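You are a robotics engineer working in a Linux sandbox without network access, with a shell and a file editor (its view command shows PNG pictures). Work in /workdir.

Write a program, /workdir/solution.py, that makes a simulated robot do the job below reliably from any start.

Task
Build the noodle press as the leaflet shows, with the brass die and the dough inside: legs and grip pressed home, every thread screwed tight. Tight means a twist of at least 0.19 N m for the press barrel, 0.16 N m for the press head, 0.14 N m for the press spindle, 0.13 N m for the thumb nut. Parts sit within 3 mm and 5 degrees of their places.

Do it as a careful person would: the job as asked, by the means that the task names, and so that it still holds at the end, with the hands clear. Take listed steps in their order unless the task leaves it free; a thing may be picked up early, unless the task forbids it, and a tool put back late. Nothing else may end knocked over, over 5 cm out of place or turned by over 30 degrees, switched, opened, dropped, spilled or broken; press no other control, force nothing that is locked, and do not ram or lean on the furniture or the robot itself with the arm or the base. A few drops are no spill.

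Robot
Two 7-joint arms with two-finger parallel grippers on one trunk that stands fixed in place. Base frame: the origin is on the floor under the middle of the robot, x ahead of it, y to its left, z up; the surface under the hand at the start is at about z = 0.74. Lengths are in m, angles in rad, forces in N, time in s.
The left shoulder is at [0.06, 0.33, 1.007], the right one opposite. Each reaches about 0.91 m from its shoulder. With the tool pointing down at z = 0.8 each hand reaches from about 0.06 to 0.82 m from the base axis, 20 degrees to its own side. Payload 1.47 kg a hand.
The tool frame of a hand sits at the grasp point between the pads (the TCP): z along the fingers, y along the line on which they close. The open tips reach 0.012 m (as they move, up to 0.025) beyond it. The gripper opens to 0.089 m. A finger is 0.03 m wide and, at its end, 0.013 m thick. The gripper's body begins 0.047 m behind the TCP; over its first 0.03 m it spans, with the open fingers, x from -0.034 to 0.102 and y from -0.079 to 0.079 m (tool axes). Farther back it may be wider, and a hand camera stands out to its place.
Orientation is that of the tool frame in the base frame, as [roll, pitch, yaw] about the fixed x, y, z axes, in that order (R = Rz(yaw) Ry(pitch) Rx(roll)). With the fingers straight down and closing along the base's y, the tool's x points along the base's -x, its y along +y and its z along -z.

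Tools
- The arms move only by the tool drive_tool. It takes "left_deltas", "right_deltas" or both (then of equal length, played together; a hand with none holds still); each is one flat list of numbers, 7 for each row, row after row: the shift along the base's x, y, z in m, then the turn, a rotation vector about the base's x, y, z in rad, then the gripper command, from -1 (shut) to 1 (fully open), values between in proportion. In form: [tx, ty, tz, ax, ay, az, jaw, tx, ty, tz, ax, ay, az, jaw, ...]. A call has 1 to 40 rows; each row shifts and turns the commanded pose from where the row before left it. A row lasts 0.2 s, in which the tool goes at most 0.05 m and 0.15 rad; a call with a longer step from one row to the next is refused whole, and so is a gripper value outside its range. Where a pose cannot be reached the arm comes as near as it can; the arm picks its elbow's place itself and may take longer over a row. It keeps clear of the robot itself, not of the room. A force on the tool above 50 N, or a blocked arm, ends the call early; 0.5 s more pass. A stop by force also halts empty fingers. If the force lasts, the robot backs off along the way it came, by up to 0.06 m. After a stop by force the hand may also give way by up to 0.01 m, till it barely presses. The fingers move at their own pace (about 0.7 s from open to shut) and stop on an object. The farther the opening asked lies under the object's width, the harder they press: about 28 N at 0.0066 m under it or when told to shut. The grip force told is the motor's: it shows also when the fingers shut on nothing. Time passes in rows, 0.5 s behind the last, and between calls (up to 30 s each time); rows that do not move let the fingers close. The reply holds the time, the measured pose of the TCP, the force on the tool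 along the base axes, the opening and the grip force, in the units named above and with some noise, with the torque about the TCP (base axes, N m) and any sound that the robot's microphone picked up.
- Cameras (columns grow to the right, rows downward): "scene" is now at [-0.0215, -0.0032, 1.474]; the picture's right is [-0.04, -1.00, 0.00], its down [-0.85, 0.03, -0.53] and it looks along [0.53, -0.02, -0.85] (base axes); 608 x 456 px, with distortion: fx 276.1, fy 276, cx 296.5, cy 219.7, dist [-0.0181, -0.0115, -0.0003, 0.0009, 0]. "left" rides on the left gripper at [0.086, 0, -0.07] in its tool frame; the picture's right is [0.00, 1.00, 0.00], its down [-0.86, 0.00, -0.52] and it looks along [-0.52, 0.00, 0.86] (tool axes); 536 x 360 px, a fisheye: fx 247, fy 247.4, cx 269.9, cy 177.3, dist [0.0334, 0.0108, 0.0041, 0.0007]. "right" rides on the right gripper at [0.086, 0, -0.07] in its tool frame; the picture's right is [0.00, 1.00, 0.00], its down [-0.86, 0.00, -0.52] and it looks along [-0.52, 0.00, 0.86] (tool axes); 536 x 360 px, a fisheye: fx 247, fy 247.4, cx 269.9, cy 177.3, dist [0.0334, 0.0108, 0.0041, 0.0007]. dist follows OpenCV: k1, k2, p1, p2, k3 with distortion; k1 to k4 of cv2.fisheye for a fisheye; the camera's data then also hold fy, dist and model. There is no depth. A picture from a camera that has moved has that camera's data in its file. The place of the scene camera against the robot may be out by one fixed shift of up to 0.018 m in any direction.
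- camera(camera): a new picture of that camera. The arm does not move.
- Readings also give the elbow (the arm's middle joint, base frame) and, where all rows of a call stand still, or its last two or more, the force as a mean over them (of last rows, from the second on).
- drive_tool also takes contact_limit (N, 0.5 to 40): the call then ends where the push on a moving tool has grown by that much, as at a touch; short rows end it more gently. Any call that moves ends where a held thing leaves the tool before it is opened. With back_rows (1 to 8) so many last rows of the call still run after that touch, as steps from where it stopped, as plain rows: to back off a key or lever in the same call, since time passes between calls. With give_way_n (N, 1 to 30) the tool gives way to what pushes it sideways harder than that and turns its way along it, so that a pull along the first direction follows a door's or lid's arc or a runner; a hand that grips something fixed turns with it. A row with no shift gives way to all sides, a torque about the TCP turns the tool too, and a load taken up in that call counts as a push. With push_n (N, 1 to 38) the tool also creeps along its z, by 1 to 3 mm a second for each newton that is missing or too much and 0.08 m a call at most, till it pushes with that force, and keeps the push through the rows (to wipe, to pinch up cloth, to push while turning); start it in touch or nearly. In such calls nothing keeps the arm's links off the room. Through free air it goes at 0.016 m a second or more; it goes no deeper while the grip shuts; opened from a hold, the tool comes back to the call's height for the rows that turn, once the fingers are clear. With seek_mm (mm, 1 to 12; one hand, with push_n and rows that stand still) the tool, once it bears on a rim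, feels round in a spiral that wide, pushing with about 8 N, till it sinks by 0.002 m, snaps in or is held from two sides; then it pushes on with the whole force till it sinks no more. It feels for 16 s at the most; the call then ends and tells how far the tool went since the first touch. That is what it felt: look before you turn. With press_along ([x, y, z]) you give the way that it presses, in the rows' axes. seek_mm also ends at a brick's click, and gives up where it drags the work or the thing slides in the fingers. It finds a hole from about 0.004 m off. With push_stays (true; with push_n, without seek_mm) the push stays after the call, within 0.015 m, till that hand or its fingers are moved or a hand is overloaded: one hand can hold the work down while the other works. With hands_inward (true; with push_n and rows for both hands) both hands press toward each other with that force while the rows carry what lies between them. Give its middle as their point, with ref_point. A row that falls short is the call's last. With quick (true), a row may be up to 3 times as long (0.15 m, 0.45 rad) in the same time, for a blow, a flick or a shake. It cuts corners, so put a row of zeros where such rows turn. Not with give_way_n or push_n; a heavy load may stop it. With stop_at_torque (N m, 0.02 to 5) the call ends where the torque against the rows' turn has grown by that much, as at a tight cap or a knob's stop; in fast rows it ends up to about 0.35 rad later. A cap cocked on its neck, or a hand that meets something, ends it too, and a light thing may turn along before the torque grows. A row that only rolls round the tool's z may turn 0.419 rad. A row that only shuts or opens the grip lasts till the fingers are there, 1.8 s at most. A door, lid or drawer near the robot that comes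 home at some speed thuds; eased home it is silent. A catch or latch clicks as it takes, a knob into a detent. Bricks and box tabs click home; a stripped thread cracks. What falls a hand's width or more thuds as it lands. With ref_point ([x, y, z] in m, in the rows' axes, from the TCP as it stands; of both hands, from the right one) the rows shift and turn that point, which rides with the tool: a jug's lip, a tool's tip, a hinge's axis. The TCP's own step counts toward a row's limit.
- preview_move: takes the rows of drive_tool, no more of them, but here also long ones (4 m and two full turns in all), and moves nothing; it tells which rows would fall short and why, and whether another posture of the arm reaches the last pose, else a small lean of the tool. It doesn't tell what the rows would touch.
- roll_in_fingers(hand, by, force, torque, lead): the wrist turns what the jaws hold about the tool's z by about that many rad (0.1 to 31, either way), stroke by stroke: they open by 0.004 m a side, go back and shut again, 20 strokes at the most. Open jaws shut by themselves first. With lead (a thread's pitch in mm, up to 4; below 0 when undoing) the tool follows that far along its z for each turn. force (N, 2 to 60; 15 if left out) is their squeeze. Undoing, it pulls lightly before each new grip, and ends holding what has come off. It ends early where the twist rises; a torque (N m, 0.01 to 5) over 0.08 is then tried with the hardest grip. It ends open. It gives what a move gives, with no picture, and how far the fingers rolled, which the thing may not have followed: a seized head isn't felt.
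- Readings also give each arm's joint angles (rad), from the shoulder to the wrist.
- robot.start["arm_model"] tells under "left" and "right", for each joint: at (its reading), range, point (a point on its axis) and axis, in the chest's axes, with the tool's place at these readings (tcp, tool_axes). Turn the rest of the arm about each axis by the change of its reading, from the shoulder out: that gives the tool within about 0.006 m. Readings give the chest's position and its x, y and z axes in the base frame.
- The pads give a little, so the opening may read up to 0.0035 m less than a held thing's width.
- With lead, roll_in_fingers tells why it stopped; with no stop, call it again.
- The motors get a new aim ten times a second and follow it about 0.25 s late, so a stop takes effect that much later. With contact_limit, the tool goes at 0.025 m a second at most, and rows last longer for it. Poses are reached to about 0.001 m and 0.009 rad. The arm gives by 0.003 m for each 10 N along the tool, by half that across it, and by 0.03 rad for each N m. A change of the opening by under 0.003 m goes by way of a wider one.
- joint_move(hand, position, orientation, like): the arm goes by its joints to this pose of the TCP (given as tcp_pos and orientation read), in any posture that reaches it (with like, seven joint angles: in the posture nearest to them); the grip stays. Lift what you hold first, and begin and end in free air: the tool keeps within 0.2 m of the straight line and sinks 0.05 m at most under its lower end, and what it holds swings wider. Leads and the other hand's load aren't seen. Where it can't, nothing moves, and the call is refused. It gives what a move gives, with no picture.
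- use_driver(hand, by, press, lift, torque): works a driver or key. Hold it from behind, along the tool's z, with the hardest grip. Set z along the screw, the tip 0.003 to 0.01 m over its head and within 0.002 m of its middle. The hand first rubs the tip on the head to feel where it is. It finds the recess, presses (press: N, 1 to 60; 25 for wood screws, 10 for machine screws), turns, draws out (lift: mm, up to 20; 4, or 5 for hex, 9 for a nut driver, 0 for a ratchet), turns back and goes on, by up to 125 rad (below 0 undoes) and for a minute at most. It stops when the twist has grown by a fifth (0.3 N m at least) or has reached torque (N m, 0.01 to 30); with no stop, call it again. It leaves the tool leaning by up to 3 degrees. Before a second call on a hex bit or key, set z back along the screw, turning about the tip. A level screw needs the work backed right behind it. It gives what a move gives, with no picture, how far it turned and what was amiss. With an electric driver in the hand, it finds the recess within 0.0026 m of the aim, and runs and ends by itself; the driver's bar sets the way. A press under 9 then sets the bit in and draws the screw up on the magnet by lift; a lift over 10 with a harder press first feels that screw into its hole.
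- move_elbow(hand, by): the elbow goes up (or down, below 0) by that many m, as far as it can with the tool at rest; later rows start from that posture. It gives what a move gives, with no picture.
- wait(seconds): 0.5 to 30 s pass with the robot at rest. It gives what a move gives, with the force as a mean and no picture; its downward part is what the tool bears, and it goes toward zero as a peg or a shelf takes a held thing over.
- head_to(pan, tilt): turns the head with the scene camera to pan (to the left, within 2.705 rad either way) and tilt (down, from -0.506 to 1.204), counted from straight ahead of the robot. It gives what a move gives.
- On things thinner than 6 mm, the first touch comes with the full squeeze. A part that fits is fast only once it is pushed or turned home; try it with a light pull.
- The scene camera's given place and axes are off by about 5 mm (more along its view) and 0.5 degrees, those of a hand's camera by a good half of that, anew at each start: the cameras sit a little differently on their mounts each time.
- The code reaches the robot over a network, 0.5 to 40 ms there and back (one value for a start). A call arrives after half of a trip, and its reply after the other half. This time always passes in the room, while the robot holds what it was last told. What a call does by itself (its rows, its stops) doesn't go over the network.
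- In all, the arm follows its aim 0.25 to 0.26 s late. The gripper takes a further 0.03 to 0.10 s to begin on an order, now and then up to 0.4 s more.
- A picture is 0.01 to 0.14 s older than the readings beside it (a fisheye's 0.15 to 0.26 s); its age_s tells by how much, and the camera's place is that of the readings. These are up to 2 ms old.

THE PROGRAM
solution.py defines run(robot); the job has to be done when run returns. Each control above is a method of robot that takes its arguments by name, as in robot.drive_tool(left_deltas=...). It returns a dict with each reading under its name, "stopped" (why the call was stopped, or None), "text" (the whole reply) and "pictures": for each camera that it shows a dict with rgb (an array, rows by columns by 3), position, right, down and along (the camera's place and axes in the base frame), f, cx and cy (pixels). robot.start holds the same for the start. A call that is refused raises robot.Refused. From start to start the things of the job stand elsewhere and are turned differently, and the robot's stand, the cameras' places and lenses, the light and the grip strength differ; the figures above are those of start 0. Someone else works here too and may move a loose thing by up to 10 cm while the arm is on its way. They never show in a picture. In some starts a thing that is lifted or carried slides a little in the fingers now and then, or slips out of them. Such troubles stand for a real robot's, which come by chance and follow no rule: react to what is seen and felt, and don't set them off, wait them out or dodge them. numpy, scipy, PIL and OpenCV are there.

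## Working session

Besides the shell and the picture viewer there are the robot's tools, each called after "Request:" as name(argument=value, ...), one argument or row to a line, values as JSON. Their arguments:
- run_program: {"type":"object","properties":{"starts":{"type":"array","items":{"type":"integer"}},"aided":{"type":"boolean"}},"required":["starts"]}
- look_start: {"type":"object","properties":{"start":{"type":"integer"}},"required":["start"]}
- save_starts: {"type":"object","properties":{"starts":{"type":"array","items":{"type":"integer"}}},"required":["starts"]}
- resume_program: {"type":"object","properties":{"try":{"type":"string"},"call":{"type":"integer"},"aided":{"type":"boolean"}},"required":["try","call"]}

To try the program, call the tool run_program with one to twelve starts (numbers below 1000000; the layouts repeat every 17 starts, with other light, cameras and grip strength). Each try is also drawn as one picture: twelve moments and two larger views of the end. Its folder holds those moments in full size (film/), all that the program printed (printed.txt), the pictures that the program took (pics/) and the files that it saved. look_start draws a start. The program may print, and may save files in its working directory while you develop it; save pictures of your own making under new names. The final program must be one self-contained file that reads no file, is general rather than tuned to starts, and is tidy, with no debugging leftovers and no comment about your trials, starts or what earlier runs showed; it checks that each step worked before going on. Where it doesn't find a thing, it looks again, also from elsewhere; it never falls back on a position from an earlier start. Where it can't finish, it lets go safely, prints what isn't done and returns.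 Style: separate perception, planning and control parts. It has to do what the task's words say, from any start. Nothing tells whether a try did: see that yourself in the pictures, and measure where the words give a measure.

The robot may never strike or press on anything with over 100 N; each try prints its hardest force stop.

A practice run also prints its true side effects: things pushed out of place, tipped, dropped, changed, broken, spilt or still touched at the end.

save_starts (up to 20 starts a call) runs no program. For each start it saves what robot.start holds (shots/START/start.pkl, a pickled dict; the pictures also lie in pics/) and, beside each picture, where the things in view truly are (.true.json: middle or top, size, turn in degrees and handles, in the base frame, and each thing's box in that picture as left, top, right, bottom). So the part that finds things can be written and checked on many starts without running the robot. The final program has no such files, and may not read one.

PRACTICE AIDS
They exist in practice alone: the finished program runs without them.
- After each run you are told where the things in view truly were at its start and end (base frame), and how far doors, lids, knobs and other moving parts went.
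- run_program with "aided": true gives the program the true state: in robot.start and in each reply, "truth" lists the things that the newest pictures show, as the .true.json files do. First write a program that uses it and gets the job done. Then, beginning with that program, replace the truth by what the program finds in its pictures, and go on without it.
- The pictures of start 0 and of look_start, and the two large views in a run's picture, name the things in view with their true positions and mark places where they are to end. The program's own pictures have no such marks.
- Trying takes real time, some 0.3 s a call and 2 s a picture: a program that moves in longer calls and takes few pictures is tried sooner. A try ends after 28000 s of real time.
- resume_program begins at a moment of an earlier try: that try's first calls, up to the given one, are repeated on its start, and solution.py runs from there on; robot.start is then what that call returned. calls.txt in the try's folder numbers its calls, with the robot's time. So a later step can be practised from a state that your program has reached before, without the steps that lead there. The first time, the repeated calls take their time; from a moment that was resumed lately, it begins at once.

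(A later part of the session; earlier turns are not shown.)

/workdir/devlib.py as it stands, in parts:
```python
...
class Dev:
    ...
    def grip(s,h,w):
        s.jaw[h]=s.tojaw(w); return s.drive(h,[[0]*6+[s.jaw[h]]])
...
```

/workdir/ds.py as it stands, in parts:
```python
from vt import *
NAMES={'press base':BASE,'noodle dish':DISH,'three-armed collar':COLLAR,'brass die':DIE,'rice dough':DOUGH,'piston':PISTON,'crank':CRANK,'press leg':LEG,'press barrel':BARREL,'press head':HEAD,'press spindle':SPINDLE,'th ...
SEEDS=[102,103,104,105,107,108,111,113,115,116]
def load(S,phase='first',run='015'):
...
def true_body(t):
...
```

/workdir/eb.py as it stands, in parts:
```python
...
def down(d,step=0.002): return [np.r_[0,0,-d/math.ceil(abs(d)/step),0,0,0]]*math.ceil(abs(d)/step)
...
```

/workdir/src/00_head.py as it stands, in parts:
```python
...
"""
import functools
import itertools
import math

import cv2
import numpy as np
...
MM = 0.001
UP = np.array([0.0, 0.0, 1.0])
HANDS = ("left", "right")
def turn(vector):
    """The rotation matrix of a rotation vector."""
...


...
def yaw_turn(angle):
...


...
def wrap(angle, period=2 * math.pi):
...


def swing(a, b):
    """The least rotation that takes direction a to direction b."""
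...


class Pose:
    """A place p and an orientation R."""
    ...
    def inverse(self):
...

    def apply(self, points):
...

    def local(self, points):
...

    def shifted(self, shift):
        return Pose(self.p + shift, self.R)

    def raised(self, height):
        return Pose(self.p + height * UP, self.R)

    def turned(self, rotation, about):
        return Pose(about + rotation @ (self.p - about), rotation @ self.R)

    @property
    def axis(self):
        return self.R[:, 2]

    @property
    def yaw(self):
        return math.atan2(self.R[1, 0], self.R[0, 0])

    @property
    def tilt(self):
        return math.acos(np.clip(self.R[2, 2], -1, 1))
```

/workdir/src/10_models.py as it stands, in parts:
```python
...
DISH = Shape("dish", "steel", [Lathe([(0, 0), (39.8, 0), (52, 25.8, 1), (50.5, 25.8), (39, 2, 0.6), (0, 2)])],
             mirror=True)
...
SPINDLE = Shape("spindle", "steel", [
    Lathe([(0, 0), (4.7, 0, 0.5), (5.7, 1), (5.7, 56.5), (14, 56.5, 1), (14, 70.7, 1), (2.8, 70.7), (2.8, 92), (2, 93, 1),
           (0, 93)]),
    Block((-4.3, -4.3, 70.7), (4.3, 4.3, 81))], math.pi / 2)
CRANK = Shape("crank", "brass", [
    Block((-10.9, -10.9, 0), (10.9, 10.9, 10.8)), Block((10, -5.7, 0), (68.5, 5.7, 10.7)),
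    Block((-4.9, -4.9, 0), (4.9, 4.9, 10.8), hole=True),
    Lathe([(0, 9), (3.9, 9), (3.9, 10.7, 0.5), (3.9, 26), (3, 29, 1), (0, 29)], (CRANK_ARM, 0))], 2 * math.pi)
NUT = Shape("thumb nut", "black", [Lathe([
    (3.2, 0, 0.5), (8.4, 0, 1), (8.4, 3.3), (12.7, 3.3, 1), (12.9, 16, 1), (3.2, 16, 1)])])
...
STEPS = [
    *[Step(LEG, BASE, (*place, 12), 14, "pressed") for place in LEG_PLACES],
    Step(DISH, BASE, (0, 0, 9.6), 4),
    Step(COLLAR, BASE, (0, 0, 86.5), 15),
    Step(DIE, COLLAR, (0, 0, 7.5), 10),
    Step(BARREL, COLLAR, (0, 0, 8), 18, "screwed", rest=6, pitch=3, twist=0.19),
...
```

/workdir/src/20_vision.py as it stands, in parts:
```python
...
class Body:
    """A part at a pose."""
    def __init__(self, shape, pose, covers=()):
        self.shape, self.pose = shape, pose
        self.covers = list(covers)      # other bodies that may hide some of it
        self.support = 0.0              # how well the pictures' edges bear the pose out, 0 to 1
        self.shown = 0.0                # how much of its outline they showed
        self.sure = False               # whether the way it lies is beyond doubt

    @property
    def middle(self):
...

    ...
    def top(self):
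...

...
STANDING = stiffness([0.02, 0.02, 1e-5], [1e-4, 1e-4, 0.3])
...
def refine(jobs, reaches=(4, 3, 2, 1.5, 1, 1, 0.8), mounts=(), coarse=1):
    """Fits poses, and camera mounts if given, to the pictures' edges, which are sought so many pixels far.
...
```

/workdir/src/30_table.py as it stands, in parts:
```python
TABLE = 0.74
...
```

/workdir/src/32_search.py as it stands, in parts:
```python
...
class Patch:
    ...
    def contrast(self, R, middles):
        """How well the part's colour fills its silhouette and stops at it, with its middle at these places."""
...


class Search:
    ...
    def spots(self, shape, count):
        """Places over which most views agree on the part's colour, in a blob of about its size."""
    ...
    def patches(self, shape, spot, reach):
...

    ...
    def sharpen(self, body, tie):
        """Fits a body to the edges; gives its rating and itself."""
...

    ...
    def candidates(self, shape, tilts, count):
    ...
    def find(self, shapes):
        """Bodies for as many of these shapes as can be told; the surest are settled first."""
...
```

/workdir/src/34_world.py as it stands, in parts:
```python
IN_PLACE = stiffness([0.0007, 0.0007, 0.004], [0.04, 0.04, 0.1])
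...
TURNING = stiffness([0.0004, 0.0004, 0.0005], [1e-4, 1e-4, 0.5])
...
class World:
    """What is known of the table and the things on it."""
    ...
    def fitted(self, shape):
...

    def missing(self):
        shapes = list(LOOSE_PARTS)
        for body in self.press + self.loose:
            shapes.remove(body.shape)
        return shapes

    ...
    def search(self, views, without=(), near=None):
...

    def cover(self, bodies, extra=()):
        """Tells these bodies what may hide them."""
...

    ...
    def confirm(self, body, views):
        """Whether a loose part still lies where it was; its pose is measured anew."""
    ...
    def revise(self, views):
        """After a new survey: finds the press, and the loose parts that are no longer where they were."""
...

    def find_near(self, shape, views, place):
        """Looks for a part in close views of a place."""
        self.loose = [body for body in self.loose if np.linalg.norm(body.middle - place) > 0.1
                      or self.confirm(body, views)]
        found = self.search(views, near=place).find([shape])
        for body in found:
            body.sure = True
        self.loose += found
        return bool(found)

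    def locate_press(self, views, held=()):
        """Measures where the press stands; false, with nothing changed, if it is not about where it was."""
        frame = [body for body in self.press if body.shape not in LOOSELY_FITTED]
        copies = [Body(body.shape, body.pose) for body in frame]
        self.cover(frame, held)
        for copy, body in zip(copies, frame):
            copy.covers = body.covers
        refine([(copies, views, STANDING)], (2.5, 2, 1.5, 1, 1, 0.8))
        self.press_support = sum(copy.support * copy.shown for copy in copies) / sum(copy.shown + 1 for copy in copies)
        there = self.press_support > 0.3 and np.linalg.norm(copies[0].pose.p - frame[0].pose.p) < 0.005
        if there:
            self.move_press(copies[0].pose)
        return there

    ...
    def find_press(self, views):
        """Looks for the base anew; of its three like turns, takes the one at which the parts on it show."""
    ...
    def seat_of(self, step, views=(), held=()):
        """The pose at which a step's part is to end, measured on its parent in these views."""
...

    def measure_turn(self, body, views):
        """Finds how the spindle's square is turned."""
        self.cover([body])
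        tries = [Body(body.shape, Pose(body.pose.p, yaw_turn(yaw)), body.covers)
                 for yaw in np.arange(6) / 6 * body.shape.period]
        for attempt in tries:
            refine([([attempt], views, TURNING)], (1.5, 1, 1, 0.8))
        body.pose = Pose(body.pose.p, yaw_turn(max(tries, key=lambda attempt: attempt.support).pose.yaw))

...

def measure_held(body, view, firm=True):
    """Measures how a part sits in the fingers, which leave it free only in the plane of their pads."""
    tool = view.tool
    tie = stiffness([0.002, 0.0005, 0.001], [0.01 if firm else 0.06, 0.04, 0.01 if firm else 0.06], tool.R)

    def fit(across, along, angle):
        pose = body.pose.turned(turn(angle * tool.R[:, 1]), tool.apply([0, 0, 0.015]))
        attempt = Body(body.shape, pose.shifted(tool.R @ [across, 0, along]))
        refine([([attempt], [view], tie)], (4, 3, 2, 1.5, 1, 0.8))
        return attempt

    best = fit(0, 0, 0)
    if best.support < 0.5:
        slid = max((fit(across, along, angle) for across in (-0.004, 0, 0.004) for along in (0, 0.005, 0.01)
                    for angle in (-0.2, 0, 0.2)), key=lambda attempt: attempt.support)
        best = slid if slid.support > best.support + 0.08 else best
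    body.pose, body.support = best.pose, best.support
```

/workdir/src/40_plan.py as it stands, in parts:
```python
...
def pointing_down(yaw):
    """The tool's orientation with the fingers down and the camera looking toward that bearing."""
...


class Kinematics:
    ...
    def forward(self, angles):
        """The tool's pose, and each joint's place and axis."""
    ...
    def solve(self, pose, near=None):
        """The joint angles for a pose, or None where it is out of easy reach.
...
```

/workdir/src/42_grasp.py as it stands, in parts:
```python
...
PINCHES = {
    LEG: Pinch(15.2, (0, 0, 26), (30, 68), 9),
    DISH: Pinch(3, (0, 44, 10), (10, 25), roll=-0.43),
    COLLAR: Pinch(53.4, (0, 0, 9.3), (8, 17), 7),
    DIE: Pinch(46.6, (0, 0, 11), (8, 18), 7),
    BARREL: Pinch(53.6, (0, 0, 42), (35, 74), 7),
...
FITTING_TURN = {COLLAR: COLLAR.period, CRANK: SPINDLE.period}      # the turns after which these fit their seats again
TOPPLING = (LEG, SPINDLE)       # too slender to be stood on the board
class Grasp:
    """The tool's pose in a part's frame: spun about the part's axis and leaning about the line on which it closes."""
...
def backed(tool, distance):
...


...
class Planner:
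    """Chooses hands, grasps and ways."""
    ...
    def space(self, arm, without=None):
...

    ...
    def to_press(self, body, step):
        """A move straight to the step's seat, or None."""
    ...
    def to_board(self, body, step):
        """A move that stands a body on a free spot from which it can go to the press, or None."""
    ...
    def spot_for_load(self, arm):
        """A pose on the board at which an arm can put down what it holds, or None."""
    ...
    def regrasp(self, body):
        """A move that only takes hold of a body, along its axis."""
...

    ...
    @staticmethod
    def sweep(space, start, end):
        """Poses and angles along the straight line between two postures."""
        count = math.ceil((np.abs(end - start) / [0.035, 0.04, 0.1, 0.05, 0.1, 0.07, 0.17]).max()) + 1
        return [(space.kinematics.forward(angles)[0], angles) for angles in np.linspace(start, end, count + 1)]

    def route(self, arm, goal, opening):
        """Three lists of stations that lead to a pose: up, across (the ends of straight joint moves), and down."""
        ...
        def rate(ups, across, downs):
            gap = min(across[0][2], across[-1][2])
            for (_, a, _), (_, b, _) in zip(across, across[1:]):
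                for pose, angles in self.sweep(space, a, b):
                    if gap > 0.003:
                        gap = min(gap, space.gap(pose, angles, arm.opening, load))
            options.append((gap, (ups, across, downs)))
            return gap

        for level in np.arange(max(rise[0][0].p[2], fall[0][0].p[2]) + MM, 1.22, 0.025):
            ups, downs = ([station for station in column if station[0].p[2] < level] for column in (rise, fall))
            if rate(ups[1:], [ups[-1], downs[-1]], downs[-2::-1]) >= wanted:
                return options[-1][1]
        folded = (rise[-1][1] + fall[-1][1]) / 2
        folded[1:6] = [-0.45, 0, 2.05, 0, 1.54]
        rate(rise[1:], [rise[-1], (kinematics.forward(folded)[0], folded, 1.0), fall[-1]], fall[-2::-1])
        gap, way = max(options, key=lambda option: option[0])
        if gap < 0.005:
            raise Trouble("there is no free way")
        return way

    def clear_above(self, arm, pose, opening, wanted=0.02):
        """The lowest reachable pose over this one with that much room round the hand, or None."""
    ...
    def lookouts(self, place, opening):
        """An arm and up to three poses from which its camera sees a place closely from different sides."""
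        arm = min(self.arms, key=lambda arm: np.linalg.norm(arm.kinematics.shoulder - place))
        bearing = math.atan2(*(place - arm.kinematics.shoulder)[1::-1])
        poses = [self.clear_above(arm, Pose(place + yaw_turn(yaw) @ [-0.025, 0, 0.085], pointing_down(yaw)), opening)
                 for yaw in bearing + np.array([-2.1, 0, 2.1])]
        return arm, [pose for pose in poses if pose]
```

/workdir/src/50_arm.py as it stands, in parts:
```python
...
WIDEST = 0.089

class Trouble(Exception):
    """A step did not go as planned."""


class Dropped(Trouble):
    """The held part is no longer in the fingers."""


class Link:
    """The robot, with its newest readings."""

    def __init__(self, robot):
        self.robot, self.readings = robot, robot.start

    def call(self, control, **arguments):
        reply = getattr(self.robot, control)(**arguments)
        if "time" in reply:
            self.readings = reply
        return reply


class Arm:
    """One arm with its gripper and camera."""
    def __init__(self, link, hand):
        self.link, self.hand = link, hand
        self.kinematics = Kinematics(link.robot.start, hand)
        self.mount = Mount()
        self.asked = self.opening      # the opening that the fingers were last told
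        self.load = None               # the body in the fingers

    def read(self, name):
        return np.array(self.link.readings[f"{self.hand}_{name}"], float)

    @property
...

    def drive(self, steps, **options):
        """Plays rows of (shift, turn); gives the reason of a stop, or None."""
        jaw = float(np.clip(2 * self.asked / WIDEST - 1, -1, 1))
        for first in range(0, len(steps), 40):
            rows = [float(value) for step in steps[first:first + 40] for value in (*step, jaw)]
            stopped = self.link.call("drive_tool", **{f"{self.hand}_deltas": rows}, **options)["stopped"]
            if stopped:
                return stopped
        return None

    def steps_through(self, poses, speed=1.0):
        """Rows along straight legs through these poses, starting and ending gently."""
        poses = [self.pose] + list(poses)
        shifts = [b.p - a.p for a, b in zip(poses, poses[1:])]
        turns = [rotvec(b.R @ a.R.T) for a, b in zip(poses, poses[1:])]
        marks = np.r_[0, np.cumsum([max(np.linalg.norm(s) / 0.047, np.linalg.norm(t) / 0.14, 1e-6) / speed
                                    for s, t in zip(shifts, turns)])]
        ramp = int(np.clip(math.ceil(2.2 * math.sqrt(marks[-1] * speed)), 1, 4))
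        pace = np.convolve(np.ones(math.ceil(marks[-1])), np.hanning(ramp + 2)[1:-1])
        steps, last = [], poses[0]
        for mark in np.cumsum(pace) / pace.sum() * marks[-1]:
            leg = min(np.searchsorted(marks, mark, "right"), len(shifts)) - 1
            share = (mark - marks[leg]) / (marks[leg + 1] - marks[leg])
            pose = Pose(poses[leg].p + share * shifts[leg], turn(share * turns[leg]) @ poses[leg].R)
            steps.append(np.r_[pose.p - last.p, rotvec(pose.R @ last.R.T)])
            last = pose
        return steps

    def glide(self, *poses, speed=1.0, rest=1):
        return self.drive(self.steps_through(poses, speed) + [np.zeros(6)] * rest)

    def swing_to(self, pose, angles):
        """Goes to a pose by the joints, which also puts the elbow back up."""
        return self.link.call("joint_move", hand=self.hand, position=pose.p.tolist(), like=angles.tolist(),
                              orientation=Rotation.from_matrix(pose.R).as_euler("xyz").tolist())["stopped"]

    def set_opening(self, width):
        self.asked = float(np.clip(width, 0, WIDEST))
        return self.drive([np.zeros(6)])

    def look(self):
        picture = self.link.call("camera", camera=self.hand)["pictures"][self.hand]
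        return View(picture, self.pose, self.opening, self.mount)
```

```bash
cd /workdir && sed -i 's/folded\[1:6\] = \[-0.45, 0, 2.05, 0, 1.54\]/folded[1:6] = [-0.3, 0, 1.83, 0, 1.61]/; s/for yaw in bearing + np.array(\[-2.1, 0, 2.1\])\]/for yaw in bearing + math.pi + np.array([-2.1, 0, 2.1])]/' src/42_grasp.py && python3 - <<'EOF'
s=open('src/50_arm.py').read()
s=s.replace('''class Trouble(Exception):
    """A step did not go as planned."""


class Dropped(Trouble):
    """The held part is no longer in the fingers."""


''','')
s=s.replace('''        reply = getattr(self.robot, control)(**arguments)
''','''        try:
            reply = getattr(self.robot, control)(**arguments)
        except self.robot.Refused as refusal:
            raise Refusal(f"{control} was refused: {refusal}") from refusal
''').replace('''class Link:''','''class Refusal(Trouble):
    """The robot refused a call, and nothing moved."""


def still(rows):
    return [np.zeros(6)] * rows


def creep(shift, step):
    """Rows of at most that length along a straight line."""
    count = max(1, math.ceil(np.linalg.norm(shift) / step))
    return [np.r_[np.asarray(shift) / count, 0, 0, 0]] * count


class Link:''')
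s=s.replace('''        self.load = None               # the body in the fingers
''','''        self.load = None               # the body in the fingers
        self.grip = None               # its pose in the tool frame
        self.snapped = False           # whether a snap was heard since the load was taken
        self.side = 1 if hand == "left" else -1
''')
a=s.index("    def drive(self"); b=s.index("    def steps_through")
s=s[:a]+'''    @property
    def load_pose(self):
        return self.pose @ self.grip

    def tool_for(self, pose):
        """The tool's pose at which the load has this one."""
        return pose @ self.grip.inverse()

    def act(self, control, **arguments):
        """Makes a call that moves this arm; gives the reason of a stop, or None."""
        reply = self.link.call(control, **arguments)
        self.snapped |= "snap" in reply["text"].partition("heard:")[2].partition("\\n")[0]
        if self.load and "left the tool" in (reply["stopped"] or ""):
            name, self.load = self.load.shape.name, None
            raise Trouble(f"the {name} slipped out of the fingers")
        return reply["stopped"]

    def drive(self, steps, **options):
        """Plays rows of (shift, turn); gives the reason of a stop, or None."""
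        jaw = float(np.clip(2 * self.asked / WIDEST - 1, -1, 1))
        for first in range(0, len(steps), 40):
            rows = [float(value) for step in steps[first:first + 40] for value in (*step, jaw)]
            stopped = self.act("drive_tool", **{f"{self.hand}_deltas": rows}, **options)
            if stopped:
                return stopped
        return None

'''+s[b:]
a=s.index("    def glide(self"); b=s.index("    def set_opening")
s=s[:a]+'''    def glide(self, *poses, speed=1.0, rest=1):
        """Moves through these poses in free air."""
        stopped = self.drive(self.steps_through(poses, speed) + still(rest))
        if stopped:
            raise Trouble(f"the {self.hand} arm met something: {stopped}")

    def swing_to(self, pose, angles):
        """Goes to a pose by the joints, which also puts the elbow back up."""
        stopped = self.act("joint_move", hand=self.hand, position=pose.p.tolist(), like=angles.tolist(),
                           orientation=Rotation.from_matrix(pose.R).as_euler("xyz").tolist())
        if stopped:
            raise Trouble(f"the {self.hand} arm met something: {stopped}")

    def roll(self, angle, pitch, torque):
        """Turns the load about the tool's axis, stroke by stroke; gives the angle rolled and whether it is tight."""
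        stopped = self.act("roll_in_fingers", hand=self.hand, by=angle, force=20, torque=torque,
                           lead=math.copysign(pitch, angle))
        self.asked = self.opening if angle > 0 else 0.0
        if stopped and "twist" not in stopped and angle > 0:
            raise Trouble(f"the turning was stopped: {stopped}")
        rolled = re.search(r"fingers rolled: (\\S+)", self.link.readings["text"])
        return abs(float(rolled.group(1))) if rolled else 0.0, bool(stopped)

'''+s[b:]
s=s.replace("self.drive([np.zeros(6)])","self.drive(still(1))").replace("        return self.drive(still(1))","        self.drive(still(1))")
open('src/50_arm.py','w').write(s)
s=open('src/00_head.py').read()
s=s.replace("import math\n","import math\nimport re\n")
open('src/00_head.py','w').write(s)
EOF
cat > src/60_build.py <<'EOF'
class Builder:
    """Carries out the leaflet's steps."""

    ATTEMPTS = 6
    TWIST_MARGIN = 1.5
    # Where the left hand stands for a survey: x, y and the bearing in which it looks. The right hand mirrors it.
    SURVEYS = ([(0.36, 0.44, -1.57), (0.58, 0.42, -1.57), (0.60, 0.20, 1.57), (0.36, 0.18, 1.57), (0.38, 0.10, -1.57),
                (0.55, 0.08, -1.57)],
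               [(0.33, 0.40, 0.6), (0.58, 0.44, -2.4), (0.60, 0.25, 2.4), (0.42, 0.26, -0.8), (0.33, 0.12, 0.5),
                (0.56, 0.10, 3.0)])

    def __init__(self, robot):
        self.link = Link(robot)
        self.arms = [Arm(self.link, hand) for hand in HANDS]
        self.world = self.planner = None
        self.surveys = 0
        self.last_seen = None       # where a part that has gone astray was last known to be

    def build(self):
        done = 0
        try:
            self.get_to_know_table()
            for step in STEPS:
                self.carry_out(step)
                done += 1
        except Trouble as trouble:
            print(f"Stopping: {trouble}.")
        self.stand_clear()
        if done < len(STEPS):
            print("Not fitted:", ", ".join(step.shape.name for step in STEPS[done:]))
        else:
            print("The noodle press is built.")

    # Moving about

    def travel(self, arm, goal, opening=None):
        """Brings a hand to a pose, over the things in between; an empty one opens as asked on its way down."""
        self.make_way(arm)
        ups, across, downs = self.planner.route(arm, goal, arm.opening if opening is None else opening)
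        rise, fall = ([station[0] for station in stations] for stations in (ups, downs))
        legs = [(b[0], b[1], [pose for pose, _ in self.planner.sweep(arm, a[1], b[1])[1:-1]] + [b[0]])
                for a, b in zip(across, across[1:])]
        if arm.load:
            arm.glide(*rise, *[pose for _, _, poses in legs for pose in poses], *fall, speed=0.7)
            return
        if rise:
            arm.glide(*rise, rest=0)
        for pose, angles, poses in legs:
            try:
                arm.swing_to(pose, angles)
            except Refusal:
                arm.glide(*poses)
        arm.asked = arm.asked if opening is None else opening
        if fall or abs(arm.asked - arm.opening) > 0.004:
            arm.glide(*fall, goal)

    def make_way(self, arm):
        for other in self.arms:
            if other is not arm and not other.parked:
                self.park(other)

    def park(self, arm):
        pose = arm.parking
        if self.planner:
            others, self.arms = self.arms, [arm]
            try:
                self.travel(arm, pose)
            finally:
                self.arms = others
        else:
            arm.swing_to(pose, arm.kinematics.solve(pose))

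    # Looking

    def survey(self):
        """Pictures of the whole table from both hands, from other places than the last time."""
        views = []
        places = self.SURVEYS[self.surveys % len(self.SURVEYS)]
        self.surveys += 1
        for arm in self.arms:
            self.make_way(arm)
            for x, y, bearing in places:
                pose = Pose([x, arm.side * y, 1.05], pointing_down(arm.side * bearing))
                if self.planner:
                    pose = self.planner.clear_above(arm, pose, WIDEST)
                    if not pose:
                        continue
                    self.travel(arm, pose, WIDEST)
                else:
                    angles = arm.kinematics.solve(pose)
                    if angles is None:
                        continue
                    with contextlib.suppress(Refusal):
                        arm.swing_to(pose, angles)
                views.append(arm.look())
        return views

    def get_to_know_table(self):
        views = self.survey()
        try:
            self.world = World(views)
        except Trouble:
            self.world = World(views + self.survey())
        self.planner = Planner(self.world, self.arms)

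    def look_round(self, place):
        """Close pictures of a place from several sides."""
        arm, poses = self.planner.lookouts(place, WIDEST)
        views = []
        for pose in poses:
            self.travel(arm, pose, WIDEST)
            views.append(arm.look())
        return views

    def seek(self, shape):
        """Looks for a part that has gone astray: first where it was last, then all over the table."""
        place, self.last_seen = self.last_seen, None
        if place is not None and self.world.find_near(shape, self.look_round(place), place):
            return
        for _ in self.SURVEYS:
            self.world.revise(self.survey())
            if shape not in self.world.missing():
                return
        if not self.world.loose_parts(shape):
            raise Lost(f"the {shape.name} is not to be seen")

    # Taking a part

    def fetch(self, step):
        """Takes a step's part up, by a stop on the board if it lies badly or out of the right hand's reach."""
        for _ in range(6):
            if step.shape in self.world.missing():
                self.seek(step.shape)
            bodies = self.world.loose_parts(step.shape)
            if not bodies[0].sure:
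                self.doubt(bodies[0])
                continue
            move = next(filter(None, (self.planner.to_press(body, step) for body in bodies)), None)
            if not move and step.shape not in TOPPLING:
                move = self.planner.to_board(bodies[0], step)
            if not move:
                raise Trouble(f"no hand can bring the {step.shape.name} to its place")
            if not self.approach(move):
                self.doubt(move.body)
                continue
            self.take(move, step)
            if move.final:
                return move
            self.put_down(move.arm, move.target)
        raise Trouble(f"the {step.shape.name} does not stay where it was seen")

    def doubt(self, body):
        """Forgets a part's pose, so that it is looked for afresh."""
        self.world.loose.remove(body)
        self.last_seen = body.middle

    def approach(self, move):
        """Brings the open fingers round a part; false if a last look does not show it there."""
        arm, body, grasp = move.arm, move.body, move.grasp
        self.travel(arm, backed(body.pose @ grasp.tool, grasp.standoff), grasp.pinch.opening)
        if not self.world.confirm(body, [arm.look()]):
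            return False
        tool = body.pose @ grasp.tool
        arm.glide(backed(tool, grasp.standoff - 0.005), rest=0)
        if arm.drive(creep(tool.p - arm.pose.p, 0.004) + still(1), contact_limit=4):
            if np.linalg.norm(tool.p - arm.pose.p) > 0.003:
                self.doubt(body)
                arm.glide(backed(tool, grasp.standoff), speed=0.5)
                raise Trouble(f"the fingers met something at the {body.shape.name}")
        return True

    def close_on(self, move):
        arm, body, grasp = move.arm, move.body, move.grasp
        arm.set_opening(0)
        if not -0.0045 < arm.opening - grasp.pinch.width < 0.005:
            self.doubt(body)
            arm.set_opening(grasp.pinch.opening)
            arm.glide(backed(arm.pose, grasp.standoff), speed=0.5)
            raise Trouble(f"the fingers did not close on the {body.shape.name} as they should")
        planned = grasp.tool.inverse()
        arm.load, arm.snapped = body, False
        arm.grip = planned.shifted((arm.pose.local(body.pose.p) - planned.p) * [1, 0, 1])
        arm.standoff = grasp.standoff
        self.world.loose.remove(body)

    def take(self, move, step):
        arm, body = move.arm, move.body
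        self.close_on(move)
        self.last_seen = body.middle
        if body.threaded:
            arm.roll(-2 * math.pi * (step.rest / MM / step.pitch + 1), step.pitch, 2 * self.TWIST_MARGIN * step.twist)
            body.threaded = False
        out = body.pose.axis if body.shape in TOPPLING and body.pose.tilt < 0.8 else UP
        arm.glide(arm.pose.shifted(0.03 * out), speed=0.5, rest=0)

    def bring_over(self, arm, target, height):
        """Carries the load over a target, and measures there how it sits in the fingers; gives the view."""
        body = arm.load
        try:
            self.travel(arm, arm.tool_for(target).raised(height))
        finally:
            self.last_seen = (arm.pose @ arm.grip).apply(body.shape.middle) * [1, 1, 0] + 0.77 * UP
        view = arm.look()
        body.pose = arm.load_pose
        measure_held(body, view, firm=body.shape is not DISH)
        arm.grip = arm.pose.inverse() @ body.pose
        return view

    def let_go(self, arm):
        """Opens the fingers a little and draws them off the part."""
        body, arm.load = arm.load, None
        body.pose = arm.load_pose
        arm.set_opening(PINCHES[body.shape].width + 0.008)
        arm.glide(backed(arm.pose, arm.standoff), speed=0.5)
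        return body

    def put_down(self, arm, target):
        """Sets the load on the board."""
        self.bring_over(arm, target, 0.025)
        body = arm.load
        target = Pose(target.p, swing(body.pose.axis, target.axis) @ body.pose.R)
        arm.glide(arm.tool_for(target).raised(0.008), speed=0.5, rest=0)
        arm.drive(creep(-0.014 * UP, 0.002), contact_limit=2)
        self.let_go(arm)
        body.pose = Pose([*body.pose.p[:2], self.world.board.top[2]], swing(body.pose.axis, UP) @ body.pose.R)
        body.sure = target.tilt < 0.02
        self.world.loose.append(body)

    # Fitting a part

    def carry_out(self, step):
        for _ in range(self.ATTEMPTS):
            try:
                self.fit(step)
                return
            except Lost:
                raise
            except Trouble as trouble:
                print(f"Fitting the {step.shape.name}: {trouble}.")
                if self.recover(step):
                    return
        raise Trouble(f"the {step.shape.name} could not be fitted")

    def fit(self, step):
        move = self.fetch(step)
        arm = move.arm
        self.insert(move, step)
        if step.joint == "pressed":
            self.press_home(arm, step)
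        if step.joint == "screwed":
            arm = self.screw_tight(move, step)
        self.let_go(arm)
        self.check_fitted(step, [arm.look()])

    def insert(self, move, step):
        """Lowers the load into its seat as far as it goes without pressing or turning."""
        arm, body = move.arm, move.body
        target = move.target
        for _ in range(3):
            view = self.bring_over(arm, target, step.entry - step.rest + Planner.HOVER)
            if not self.world.locate_press([view], [body]):
                raise Trouble("the press is not where it was")
            seat = self.world.seat_of(step, [view], [body])
            R = swing(body.pose.axis, UP) @ body.pose.R
            if body.shape in FITTING_TURN:
                R = yaw_turn(-wrap(Pose(R=R).yaw - seat.yaw, FITTING_TURN[body.shape])) @ R
            target = Pose(seat.p + step.rest * UP, R)
            above = step.entry - step.rest + 0.005
            arm.glide(arm.tool_for(target).raised(above), speed=0.5, rest=0)
            beyond = 0.0 if step.joint == "let in" else 0.004
            touched = arm.drive(creep(-(above + beyond) * UP, 0.002), give_way_n=2, contact_limit=5)
            if touched and not arm.snapped and arm.load_pose.p[2] > target.p[2] + 0.002:
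                arm.drive(still(4), push_n=8, seek_mm=3, press_along=[0, 0, -1])
            if arm.snapped or arm.load_pose.p[2] < target.p[2] + 0.003:
                return
            arm.glide(arm.pose.raised(0.015), speed=0.4, rest=0)
        raise Trouble("it does not go in")

    def press_home(self, arm, step):
        """Pushes until the part snaps in or holds against a light pull."""
        for force in (10, 13):
            if not arm.snapped:
                arm.drive(creep(-0.006 * UP, 0.001), contact_limit=force)
            if arm.snapped or arm.drive(creep(0.004 * UP, 0.001), contact_limit=3):
                return
        arm.glide(arm.pose.raised(step.entry + 0.01), speed=0.4, rest=0)
        raise Trouble("it does not snap home")

    def screw_tight(self, move, step):
        """Turns the part until it twice bears the twist asked for; gives the arm that holds it."""
        arm, body = move.arm, move.body
        seat = self.world.seat_of(step)
        if arm.pose.axis[2] > -math.cos(0.1):
            self.let_go(arm)
            body.pose, body.sure = seat.raised(step.rest), True
            self.world.loose.append(body)
            move = self.planner.regrasp(body)
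            if not move or not self.approach(move):
                raise Trouble("it cannot be gripped along its axis")
            self.close_on(move)
            arm = move.arm
        on_seat = Pose(seat.p + Grasp(body.shape, 0, 0, 0, 0).tool.p, swing(arm.pose.axis, -UP) @ arm.pose.R)
        turns, tight = 0.0, 0
        while turns < step.rest / MM / step.pitch + 4:
            if turns or np.linalg.norm((arm.pose.p - on_seat.p)[:2]) > 0.002:
                arm.asked = PINCHES[body.shape].width + 0.008
                arm.drive(still(not turns))
                arm.glide(on_seat.raised(max(0.0, step.rest - turns * step.pitch * MM) * (not tight)))
            rolled, stopped = arm.roll(0.6 if tight else 4 * math.pi, step.pitch, self.TWIST_MARGIN * step.twist)
            turns += rolled / (2 * math.pi) + 0.01
            tight = tight + 1 if stopped else 0
            if tight == 2:
                body.threaded = True
                return arm
        self.let_go(arm)
        raise Trouble("its thread does not take")

    def check_fitted(self, step, views):
        """Looks whether the part sits in its place; if so, it counts as a part of the press."""
        self.world.locate_press(views)
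        seat = self.world.seat_of(step)
        ...

    def recover(self, step):
        ...

    def stand_clear(self):
        ...


def run(robot):
    Builder(robot).build()
EOF
```

```text
(no output)
```

```bash
cd /workdir && cat o1.txt | tail -n 6 && python3 - <<'EOF'
s=open('src/50_arm.py').read()
s=s.replace('''def still(rows):''','''class Slip(Trouble):
    """A part has left the fingers."""

    def __init__(self, name, place):
        super().__init__(f"the {name} slipped out of the fingers")
        self.place = place


class Lost(Trouble):
    """A part cannot be found any more."""


def still(rows):''')
s=s.replace('''            name, self.load = self.load.shape.name, None
            raise Trouble(f"the {name} slipped out of the fingers")
''','''            name, self.load = self.load.shape.name, None
            raise Slip(name, self.load_pose.p)
''')
s=s.replace('''        self.side = 1 if hand == "left" else -1
''','''        self.standoff = 0.0            # how far back the fingers are clear of it
        self.side = 1 if hand == "left" else -1
        self.parking = Pose([0.33, 0.38 * self.side, 1.12], pointing_down(math.pi))
''')
s=s.replace('''    @property
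    def load_pose(self):''','''    @property
    def parked(self):
        return np.linalg.norm(self.pose.p - self.parking.p) < 0.03

    @property
    def load_pose(self):''')
open('src/50_arm.py','w').write(s)

s=open('src/42_grasp.py').read()
s=s.replace("def sweep(space, start, end):","def sweep(kinematics, start, end):").replace("(space.kinematics.forward(angles)[0], angles) for","(kinematics.forward(angles)[0], angles) for").replace("self.sweep(space, a, b)","self.sweep(kinematics, a, b)")
open('src/42_grasp.py','w').write(s)

s=open('src/00_head.py').read()
s=s.replace("import functools\n","import contextlib\nimport functools\n")
open('src/00_head.py','w').write(s)

s=open('src/34_world.py').read()
s=s.replace('''    def missing(self):''','''    def loose_parts(self, shape):
        return [body for body in self.loose if body.shape is shape]

    def missing(self):''')
a=s.index("    def find_near("); b=s.index("    def locate_press(")
s=s[:a]+'''    def find_near(self, shape, views, place):
        """Looks for a part in close views of a place, and for those of its neighbours that have gone from theirs."""
        gone = [body for body in self.loose
                if np.linalg.norm(body.middle - place) < 0.1 and not (body.sure and self.confirm(body, views))]
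        found = self.search(views, gone, place).find([shape] + [body.shape for body in gone])
        shapes = [body.shape for body in found]
        for body in gone:
            body.sure = False
            if body.shape in shapes:
                shapes.remove(body.shape)
                self.loose.remove(body)
        for body in found:
            body.sure = np.linalg.norm(body.middle - place) < 0.1
        self.loose += found
        return shape in shapes

'''+s[b:]
a=s.index("    def measure_turn("); b=s.index("def measure_held(")
s=s[:a]+'''    def measure_turn(self, body, views, offsets):
        """Measures how a part of the press is turned about its axis, starting from these offsets."""
        self.cover([body])
        tries = [Body(body.shape, body.pose @ Pose(R=yaw_turn(offset)), body.covers) for offset in offsets]
        for attempt in tries:
            refine([([attempt], views, TURNING)], (2, 1.5, 1, 0.8))
        body.pose = Pose(body.pose.p, yaw_turn(max(tries, key=lambda attempt: attempt.support).pose.yaw))

    def measure_fitted(self, body, step, views):
        """The part as the views show it at or over its seat."""
        self.cover([body])
        start = body.pose @ Pose(R=turn([0, CRANK_DROOP * (body.shape is CRANK), 0]))
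        heights = np.arange(0, min(step.entry, 0.02) + 0.003, 0.005)
        tries = [Body(body.shape, start.raised(height), body.covers) for height in heights]
        for attempt in tries:
            refine([([attempt], views, IN_PLACE)], (2, 1.5, 1, 1, 0.8))
        tries[0].support += 0.04
        return max(tries, key=lambda attempt: attempt.support)


'''+s[b:]
s=s.replace('''

class Trouble(''','''CRANK_DROOP = 0.17      # until the nut is on, the crank hangs askew on its square


class Trouble(''')
open('src/34_world.py','w').write(s)
s=open('src/20_vision.py').read()
s=s.replace('''        self.sure = False               # whether the way it lies is beyond doubt
''','''        self.sure = False               # whether the way it lies is beyond doubt
        self.threaded = False           # whether its thread has been turned in
''')
open('src/20_vision.py','w').write(s)

s=open('src/60_build.py').read()
a=s.index("    def travel(self"); b=s.index("    # Looking")
s=s[:a]+'''    def travel(self, arm, goal, opening=None):
        """Parks the other hand, and brings this one to a pose."""
        self.make_way(arm)
        self.move(arm, goal, arm.opening if opening is None else opening)

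    def move(self, arm, goal, opening):
        """Brings a hand to a pose, over the things in between; an empty one opens as asked on its way down."""
        ups, across, downs = self.planner.route(arm, goal, opening)
        rise, fall = ([pose for pose, _, _ in stations] for stations in (ups, downs))
        legs = [([pose for pose, _ in self.planner.sweep(arm.kinematics, start, end)[1:-1]] + [last], end)
                for (_, start, _), (last, end, _) in zip(across, across[1:])]
        if arm.load:
            arm.glide(*rise, *[pose for poses, _ in legs for pose in poses], *fall, speed=0.7)
            return
        if rise:
            arm.glide(*rise, rest=0)
        for poses, angles in legs:
            try:
                arm.swing_to(poses[-1], angles)
            except Refusal:
                arm.glide(*poses)
        arm.asked = opening
        if fall or abs(opening - arm.opening) > 0.004:
            arm.glide(*fall, goal)

    def make_way(self, arm):
        for other in self.arms:
            if other is not arm:
                self.park(other)

    def park(self, arm):
        if arm.parked:
            return
        if self.planner:
            self.move(arm, arm.parking, arm.opening)
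        else:
            arm.swing_to(arm.parking, arm.kinematics.solve(arm.parking))

    def stand_clear(self):
        """Puts down whatever is still held and parks both hands."""
        for arm in sorted(self.arms, key=lambda arm: not arm.load):
            with contextlib.suppress(Trouble):
                self.free_hand(arm)
            try:
                self.park(arm)
            except Trouble:
                with contextlib.suppress(Trouble):
                    arm.glide(arm.pose.raised(0.08), speed=0.5)

'''+s[b:]
s=s.replace('''        for arm in self.arms:
            self.make_way(arm)
            for x, y''','''        for arm in [arm for arm in self.arms if not arm.load]:
            self.make_way(arm)
            for x, y''')
s=s.replace('''        self.close_on(move)
        self.last_seen = body.middle
''','''        self.close_on(move)
''')
s=s.replace('''        try:
            self.travel(arm, arm.tool_for(target).raised(height))
        finally:
            self.last_seen = (arm.pose @ arm.grip).apply(body.shape.middle) * [1, 1, 0] + 0.77 * UP
''','''        self.travel(arm, arm.tool_for(target).raised(height))
''')
s=s.replace('''            if not bodies[0].sure:
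                self.doubt(bodies[0])
                continue
''','''            doubtful = [body for body in bodies if not body.sure]
            if doubtful:
                self.doubt(doubtful[0])
                continue
''').replace("for _ in range(6):\n            if step.shape in","for _ in range(10):\n            if step.shape in")
s=s.replace('''    # Fitting a part
''','''    def free_hand(self, arm):
        target = arm.load and self.planner.spot_for_load(arm)
        if target:
            self.put_down(arm, target)

    # Fitting a part
''')
a=s.index("    def carry_out(self"); b=s.index("    def insert(")
s=s[:a]+'''    def carry_out(self, step):
        """Does a step; after a mishap it frees the hands, looks at how things stand and tries again."""
        for attempt in range(self.ATTEMPTS):
            try:
                if not (attempt and self.recover(step, attempt)):
                    self.fit(step)
                return
            except Lost:
                raise
            except Trouble as trouble:
                print(f"Fitting the {step.shape.name}: {trouble}.")
                if isinstance(trouble, Slip):
                    self.last_seen = np.r_[trouble.place[:2], TABLE + 0.03]
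        raise Trouble(f"the {step.shape.name} could not be fitted")

    def recover(self, step, attempt):
        """True if the part turns out to lie in its place already."""
        for arm in self.arms:
            self.free_hand(arm)
            if arm.load:
                raise Lost(f"there is no room to put the {arm.load.shape.name} down")
        seat = self.world.seat_of(step)
        if self.last_seen is not None and np.linalg.norm((self.last_seen - seat.p)[:2]) < 0.04:
            body = Body(step.shape, seat)
            seen = self.see_at_seat(body, step, self.look_round(body.middle))
            if seen and self.sits(seen, body) and step.joint in ("laid", "let in") and body.shape is not CRANK:
                self.world.press.append(body)
                return True
            if seen:
                self.world.loose.append(seen)
        if attempt % 2 == 0:
            self.world.revise(self.survey())
        return False

    def fit(self, step):
        move = self.fetch(step)
        arm = move.arm
        self.insert(move, step)
        if step.joint == "pressed":
            self.press_home(arm, step)
        if step.joint == "screwed":
            arm = self.screw_tight(move, step)
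        self.check_fitted(self.let_go(arm), step, [arm.look()])

'''+s[b:]
s=s.replace('''        target = move.target
        for _ in range(3):
            view = self.bring_over(arm, target, step.entry - step.rest + Planner.HOVER)
            if not self.world.locate_press([view], [body]):
                raise Trouble("the press is not where it was")
''','''        target, hover, surveyed = move.target, step.entry - step.rest + Planner.HOVER, False
        for _ in range(3):
            view = self.bring_over(arm, target, hover)
            if not self.world.locate_press([view], [body]) and not surveyed:
                on_base, surveyed = self.world.press[0].pose.inverse() @ target, True
                self.world.find_press(self.survey())
                view = self.bring_over(arm, self.world.press[0].pose @ on_base, hover)
                self.world.locate_press([view], [body])
''')
a=s.index("    def check_fitted(self"); b=s.index("def run(robot)")
s=s[:a]+'''    # Checking

    def see_at_seat(self, body, step, views):
        """The part as the views show it at its seat, or None; the body itself is put where it ought to be."""
        self.world.locate_press(views, [body])
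        seat = self.world.seat_of(step)
        body.pose = Pose(seat.p, yaw_turn(Pose(R=swing(body.pose.axis, UP) @ body.pose.R).yaw))
        seen = self.world.measure_fitted(body, step, views)
        seen.sure, seen.threaded = True, body.threaded
        return seen if seen.support > 0.3 else None

    @staticmethod
    def sits(seen, body):
        slant = 0.09 + CRANK_DROOP * (body.shape is CRANK)
        return abs(seen.middle[2] - body.middle[2]) < 0.003 + 0.03 * (slant - 0.09) and seen.pose.tilt < slant

    def check_fitted(self, body, step, views):
        """Looks whether the part sits in its place; from then on it counts as a part of the press."""
        seen = self.see_at_seat(body, step, views)
        if not (seen and self.sits(seen, body)) or body.shape is SPINDLE:
            self.world.loose.append(body)
            try:
                views = views + self.look_round(body.top)
            finally:
                self.world.loose.remove(body)
            seen = self.see_at_seat(body, step, views)
        if not seen:
            self.last_seen = body.middle
            raise Trouble("it is not to be seen in its place")
        if not self.sits(seen, body):
            self.world.loose.append(seen)
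            raise Trouble("it does not sit down in its place")
        self.world.press.append(body)
        if body.shape is SPINDLE:
            self.world.measure_turn(body, views, np.arange(6) * SPINDLE.period / 6)
        if body.shape is NUT:
            self.world.measure_turn(self.world.fitted(CRANK), views, (-0.1, -0.05, 0.0, 0.05, 0.1))


'''+s[b:]
open('src/60_build.py','w').write(s)
EOF
cat > f4.py <<'EOF'
from ds import *
V,T,_=load(103)
w=World(V)
for n in ('noodle dish','press spindle','steel die','wooden grip','rice dough','press leg','piston'):
    t=[t for t in T if t['name']==n][0]; x=true_body(t); own=[b for b in w.loose if np.linalg.norm(b.middle-x.middle)<0.02]
    se=w.search(V,own); r,_=se.sharpen(x,STANDING); P=se.patches(x.shape,x.middle,x.shape.spacing)
    print(n,round(r,2),round(x.support,2),[(round(float(p.contrast(x.pose.R,x.middle[None,None])[0,0]),2),round(p.shown,2)) for p in P])
    if n=='press spindle': print([np.round(s-x.middle,3)[:2] for s in se.spots(SPINDLE,8)], [(round(r,2),np.round(b.middle-x.middle,3)) for r,b in se.candidates(SPINDLE,(0.0,),8)])
EOF
python3 f4.py
```

```text
107f 41s steel die r0.61 e3 t0+0; thumb nut r0.63 e1 t22-2; dish r0.43 e3 t0+0
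108f 47s crank r0.68 e2 t15-7; brass die r0.70 e1 t20+0; steel die r0.48 e3 t0+0; thumb nut r0.62 e1 t45-1; dish r0.49 e3 t0+0
111f 44s crank r0.67 e2 t18-6; dish r0.47 e2 t0+0
113f 42s thumb nut r0.64 e2 t52-3; dish r0.43 e2 t0+0
115f 41s piston r0.72 e2 t0+0; crank r0.71 e2 t0+0; steel die r0.62 e2 t0+0; barrel r0.71 e1 t13+0; dish r0.45 e2 t0+0; grip r0.55 e1 t87+1
116f 41s steel die r0.60 e3 t0+0; head r0.75 e1 t15+0; barrel r0.73 e0 t16+0; dish r0.46 e1 t0+0
noodle dish 0.42 0.4 [(0.52, 1.0), (0.38, 1.0), (0.49, 0.99), (0.35, 0.84), (0.38, 0.94), (0.47, 0.91)]
press spindle 0.57 0.63 [(0.55, 0.99), (0.6, 0.97), (0.42, 0.84), (0.46, 0.84), (0.36, 0.94)]
[array([-0.001, -0.488]), array([-0.006, -0.393]), array([ 0.009, -0.573]), array([ 0.093, -0.253]), array([-0.002,  0.002]), array([ 0.034, -0.703]), array([-0.007, -0.358]), array([-0.006, -0.433])] [(np.float64(0.57), array([ 0., -0.,  0.])), (np.float64(0.23), array([-0.   , -0.358,  0.   ])), (np.float64(0.22), array([ 0.046, -0.693,  0.   ]))]
steel die 0.54 0.46 [(0.8, 1.0), (0.8, 1.0), (0.58, 1.0), (0.37, 1.0), (0.52, 1.0), (0.67, 1.0)]
wooden grip 0.49 0.48 [(0.52, 1.0), (0.53, 1.0), (0.6, 1.0), (0.44, 1.0), (0.48, 1.0)]
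rice dough 0.61 0.46 [(0.86, 1.0), (0.89, 1.0), (0.82, 1.0), (0.84, 0.96), (0.55, 1.0), (0.55, 0.96)]
press leg 0.61 0.66 [(0.57, 0.98), (0.68, 0.95), (0.59, 0.94), (0.07, 0.41), (0.16, 0.26)]
piston 0.61 0.53 [(0.81, 1.0), (0.77, 1.0), (0.7, 1.0), (0.5, 0.9), (0.35, 0.5)]
```

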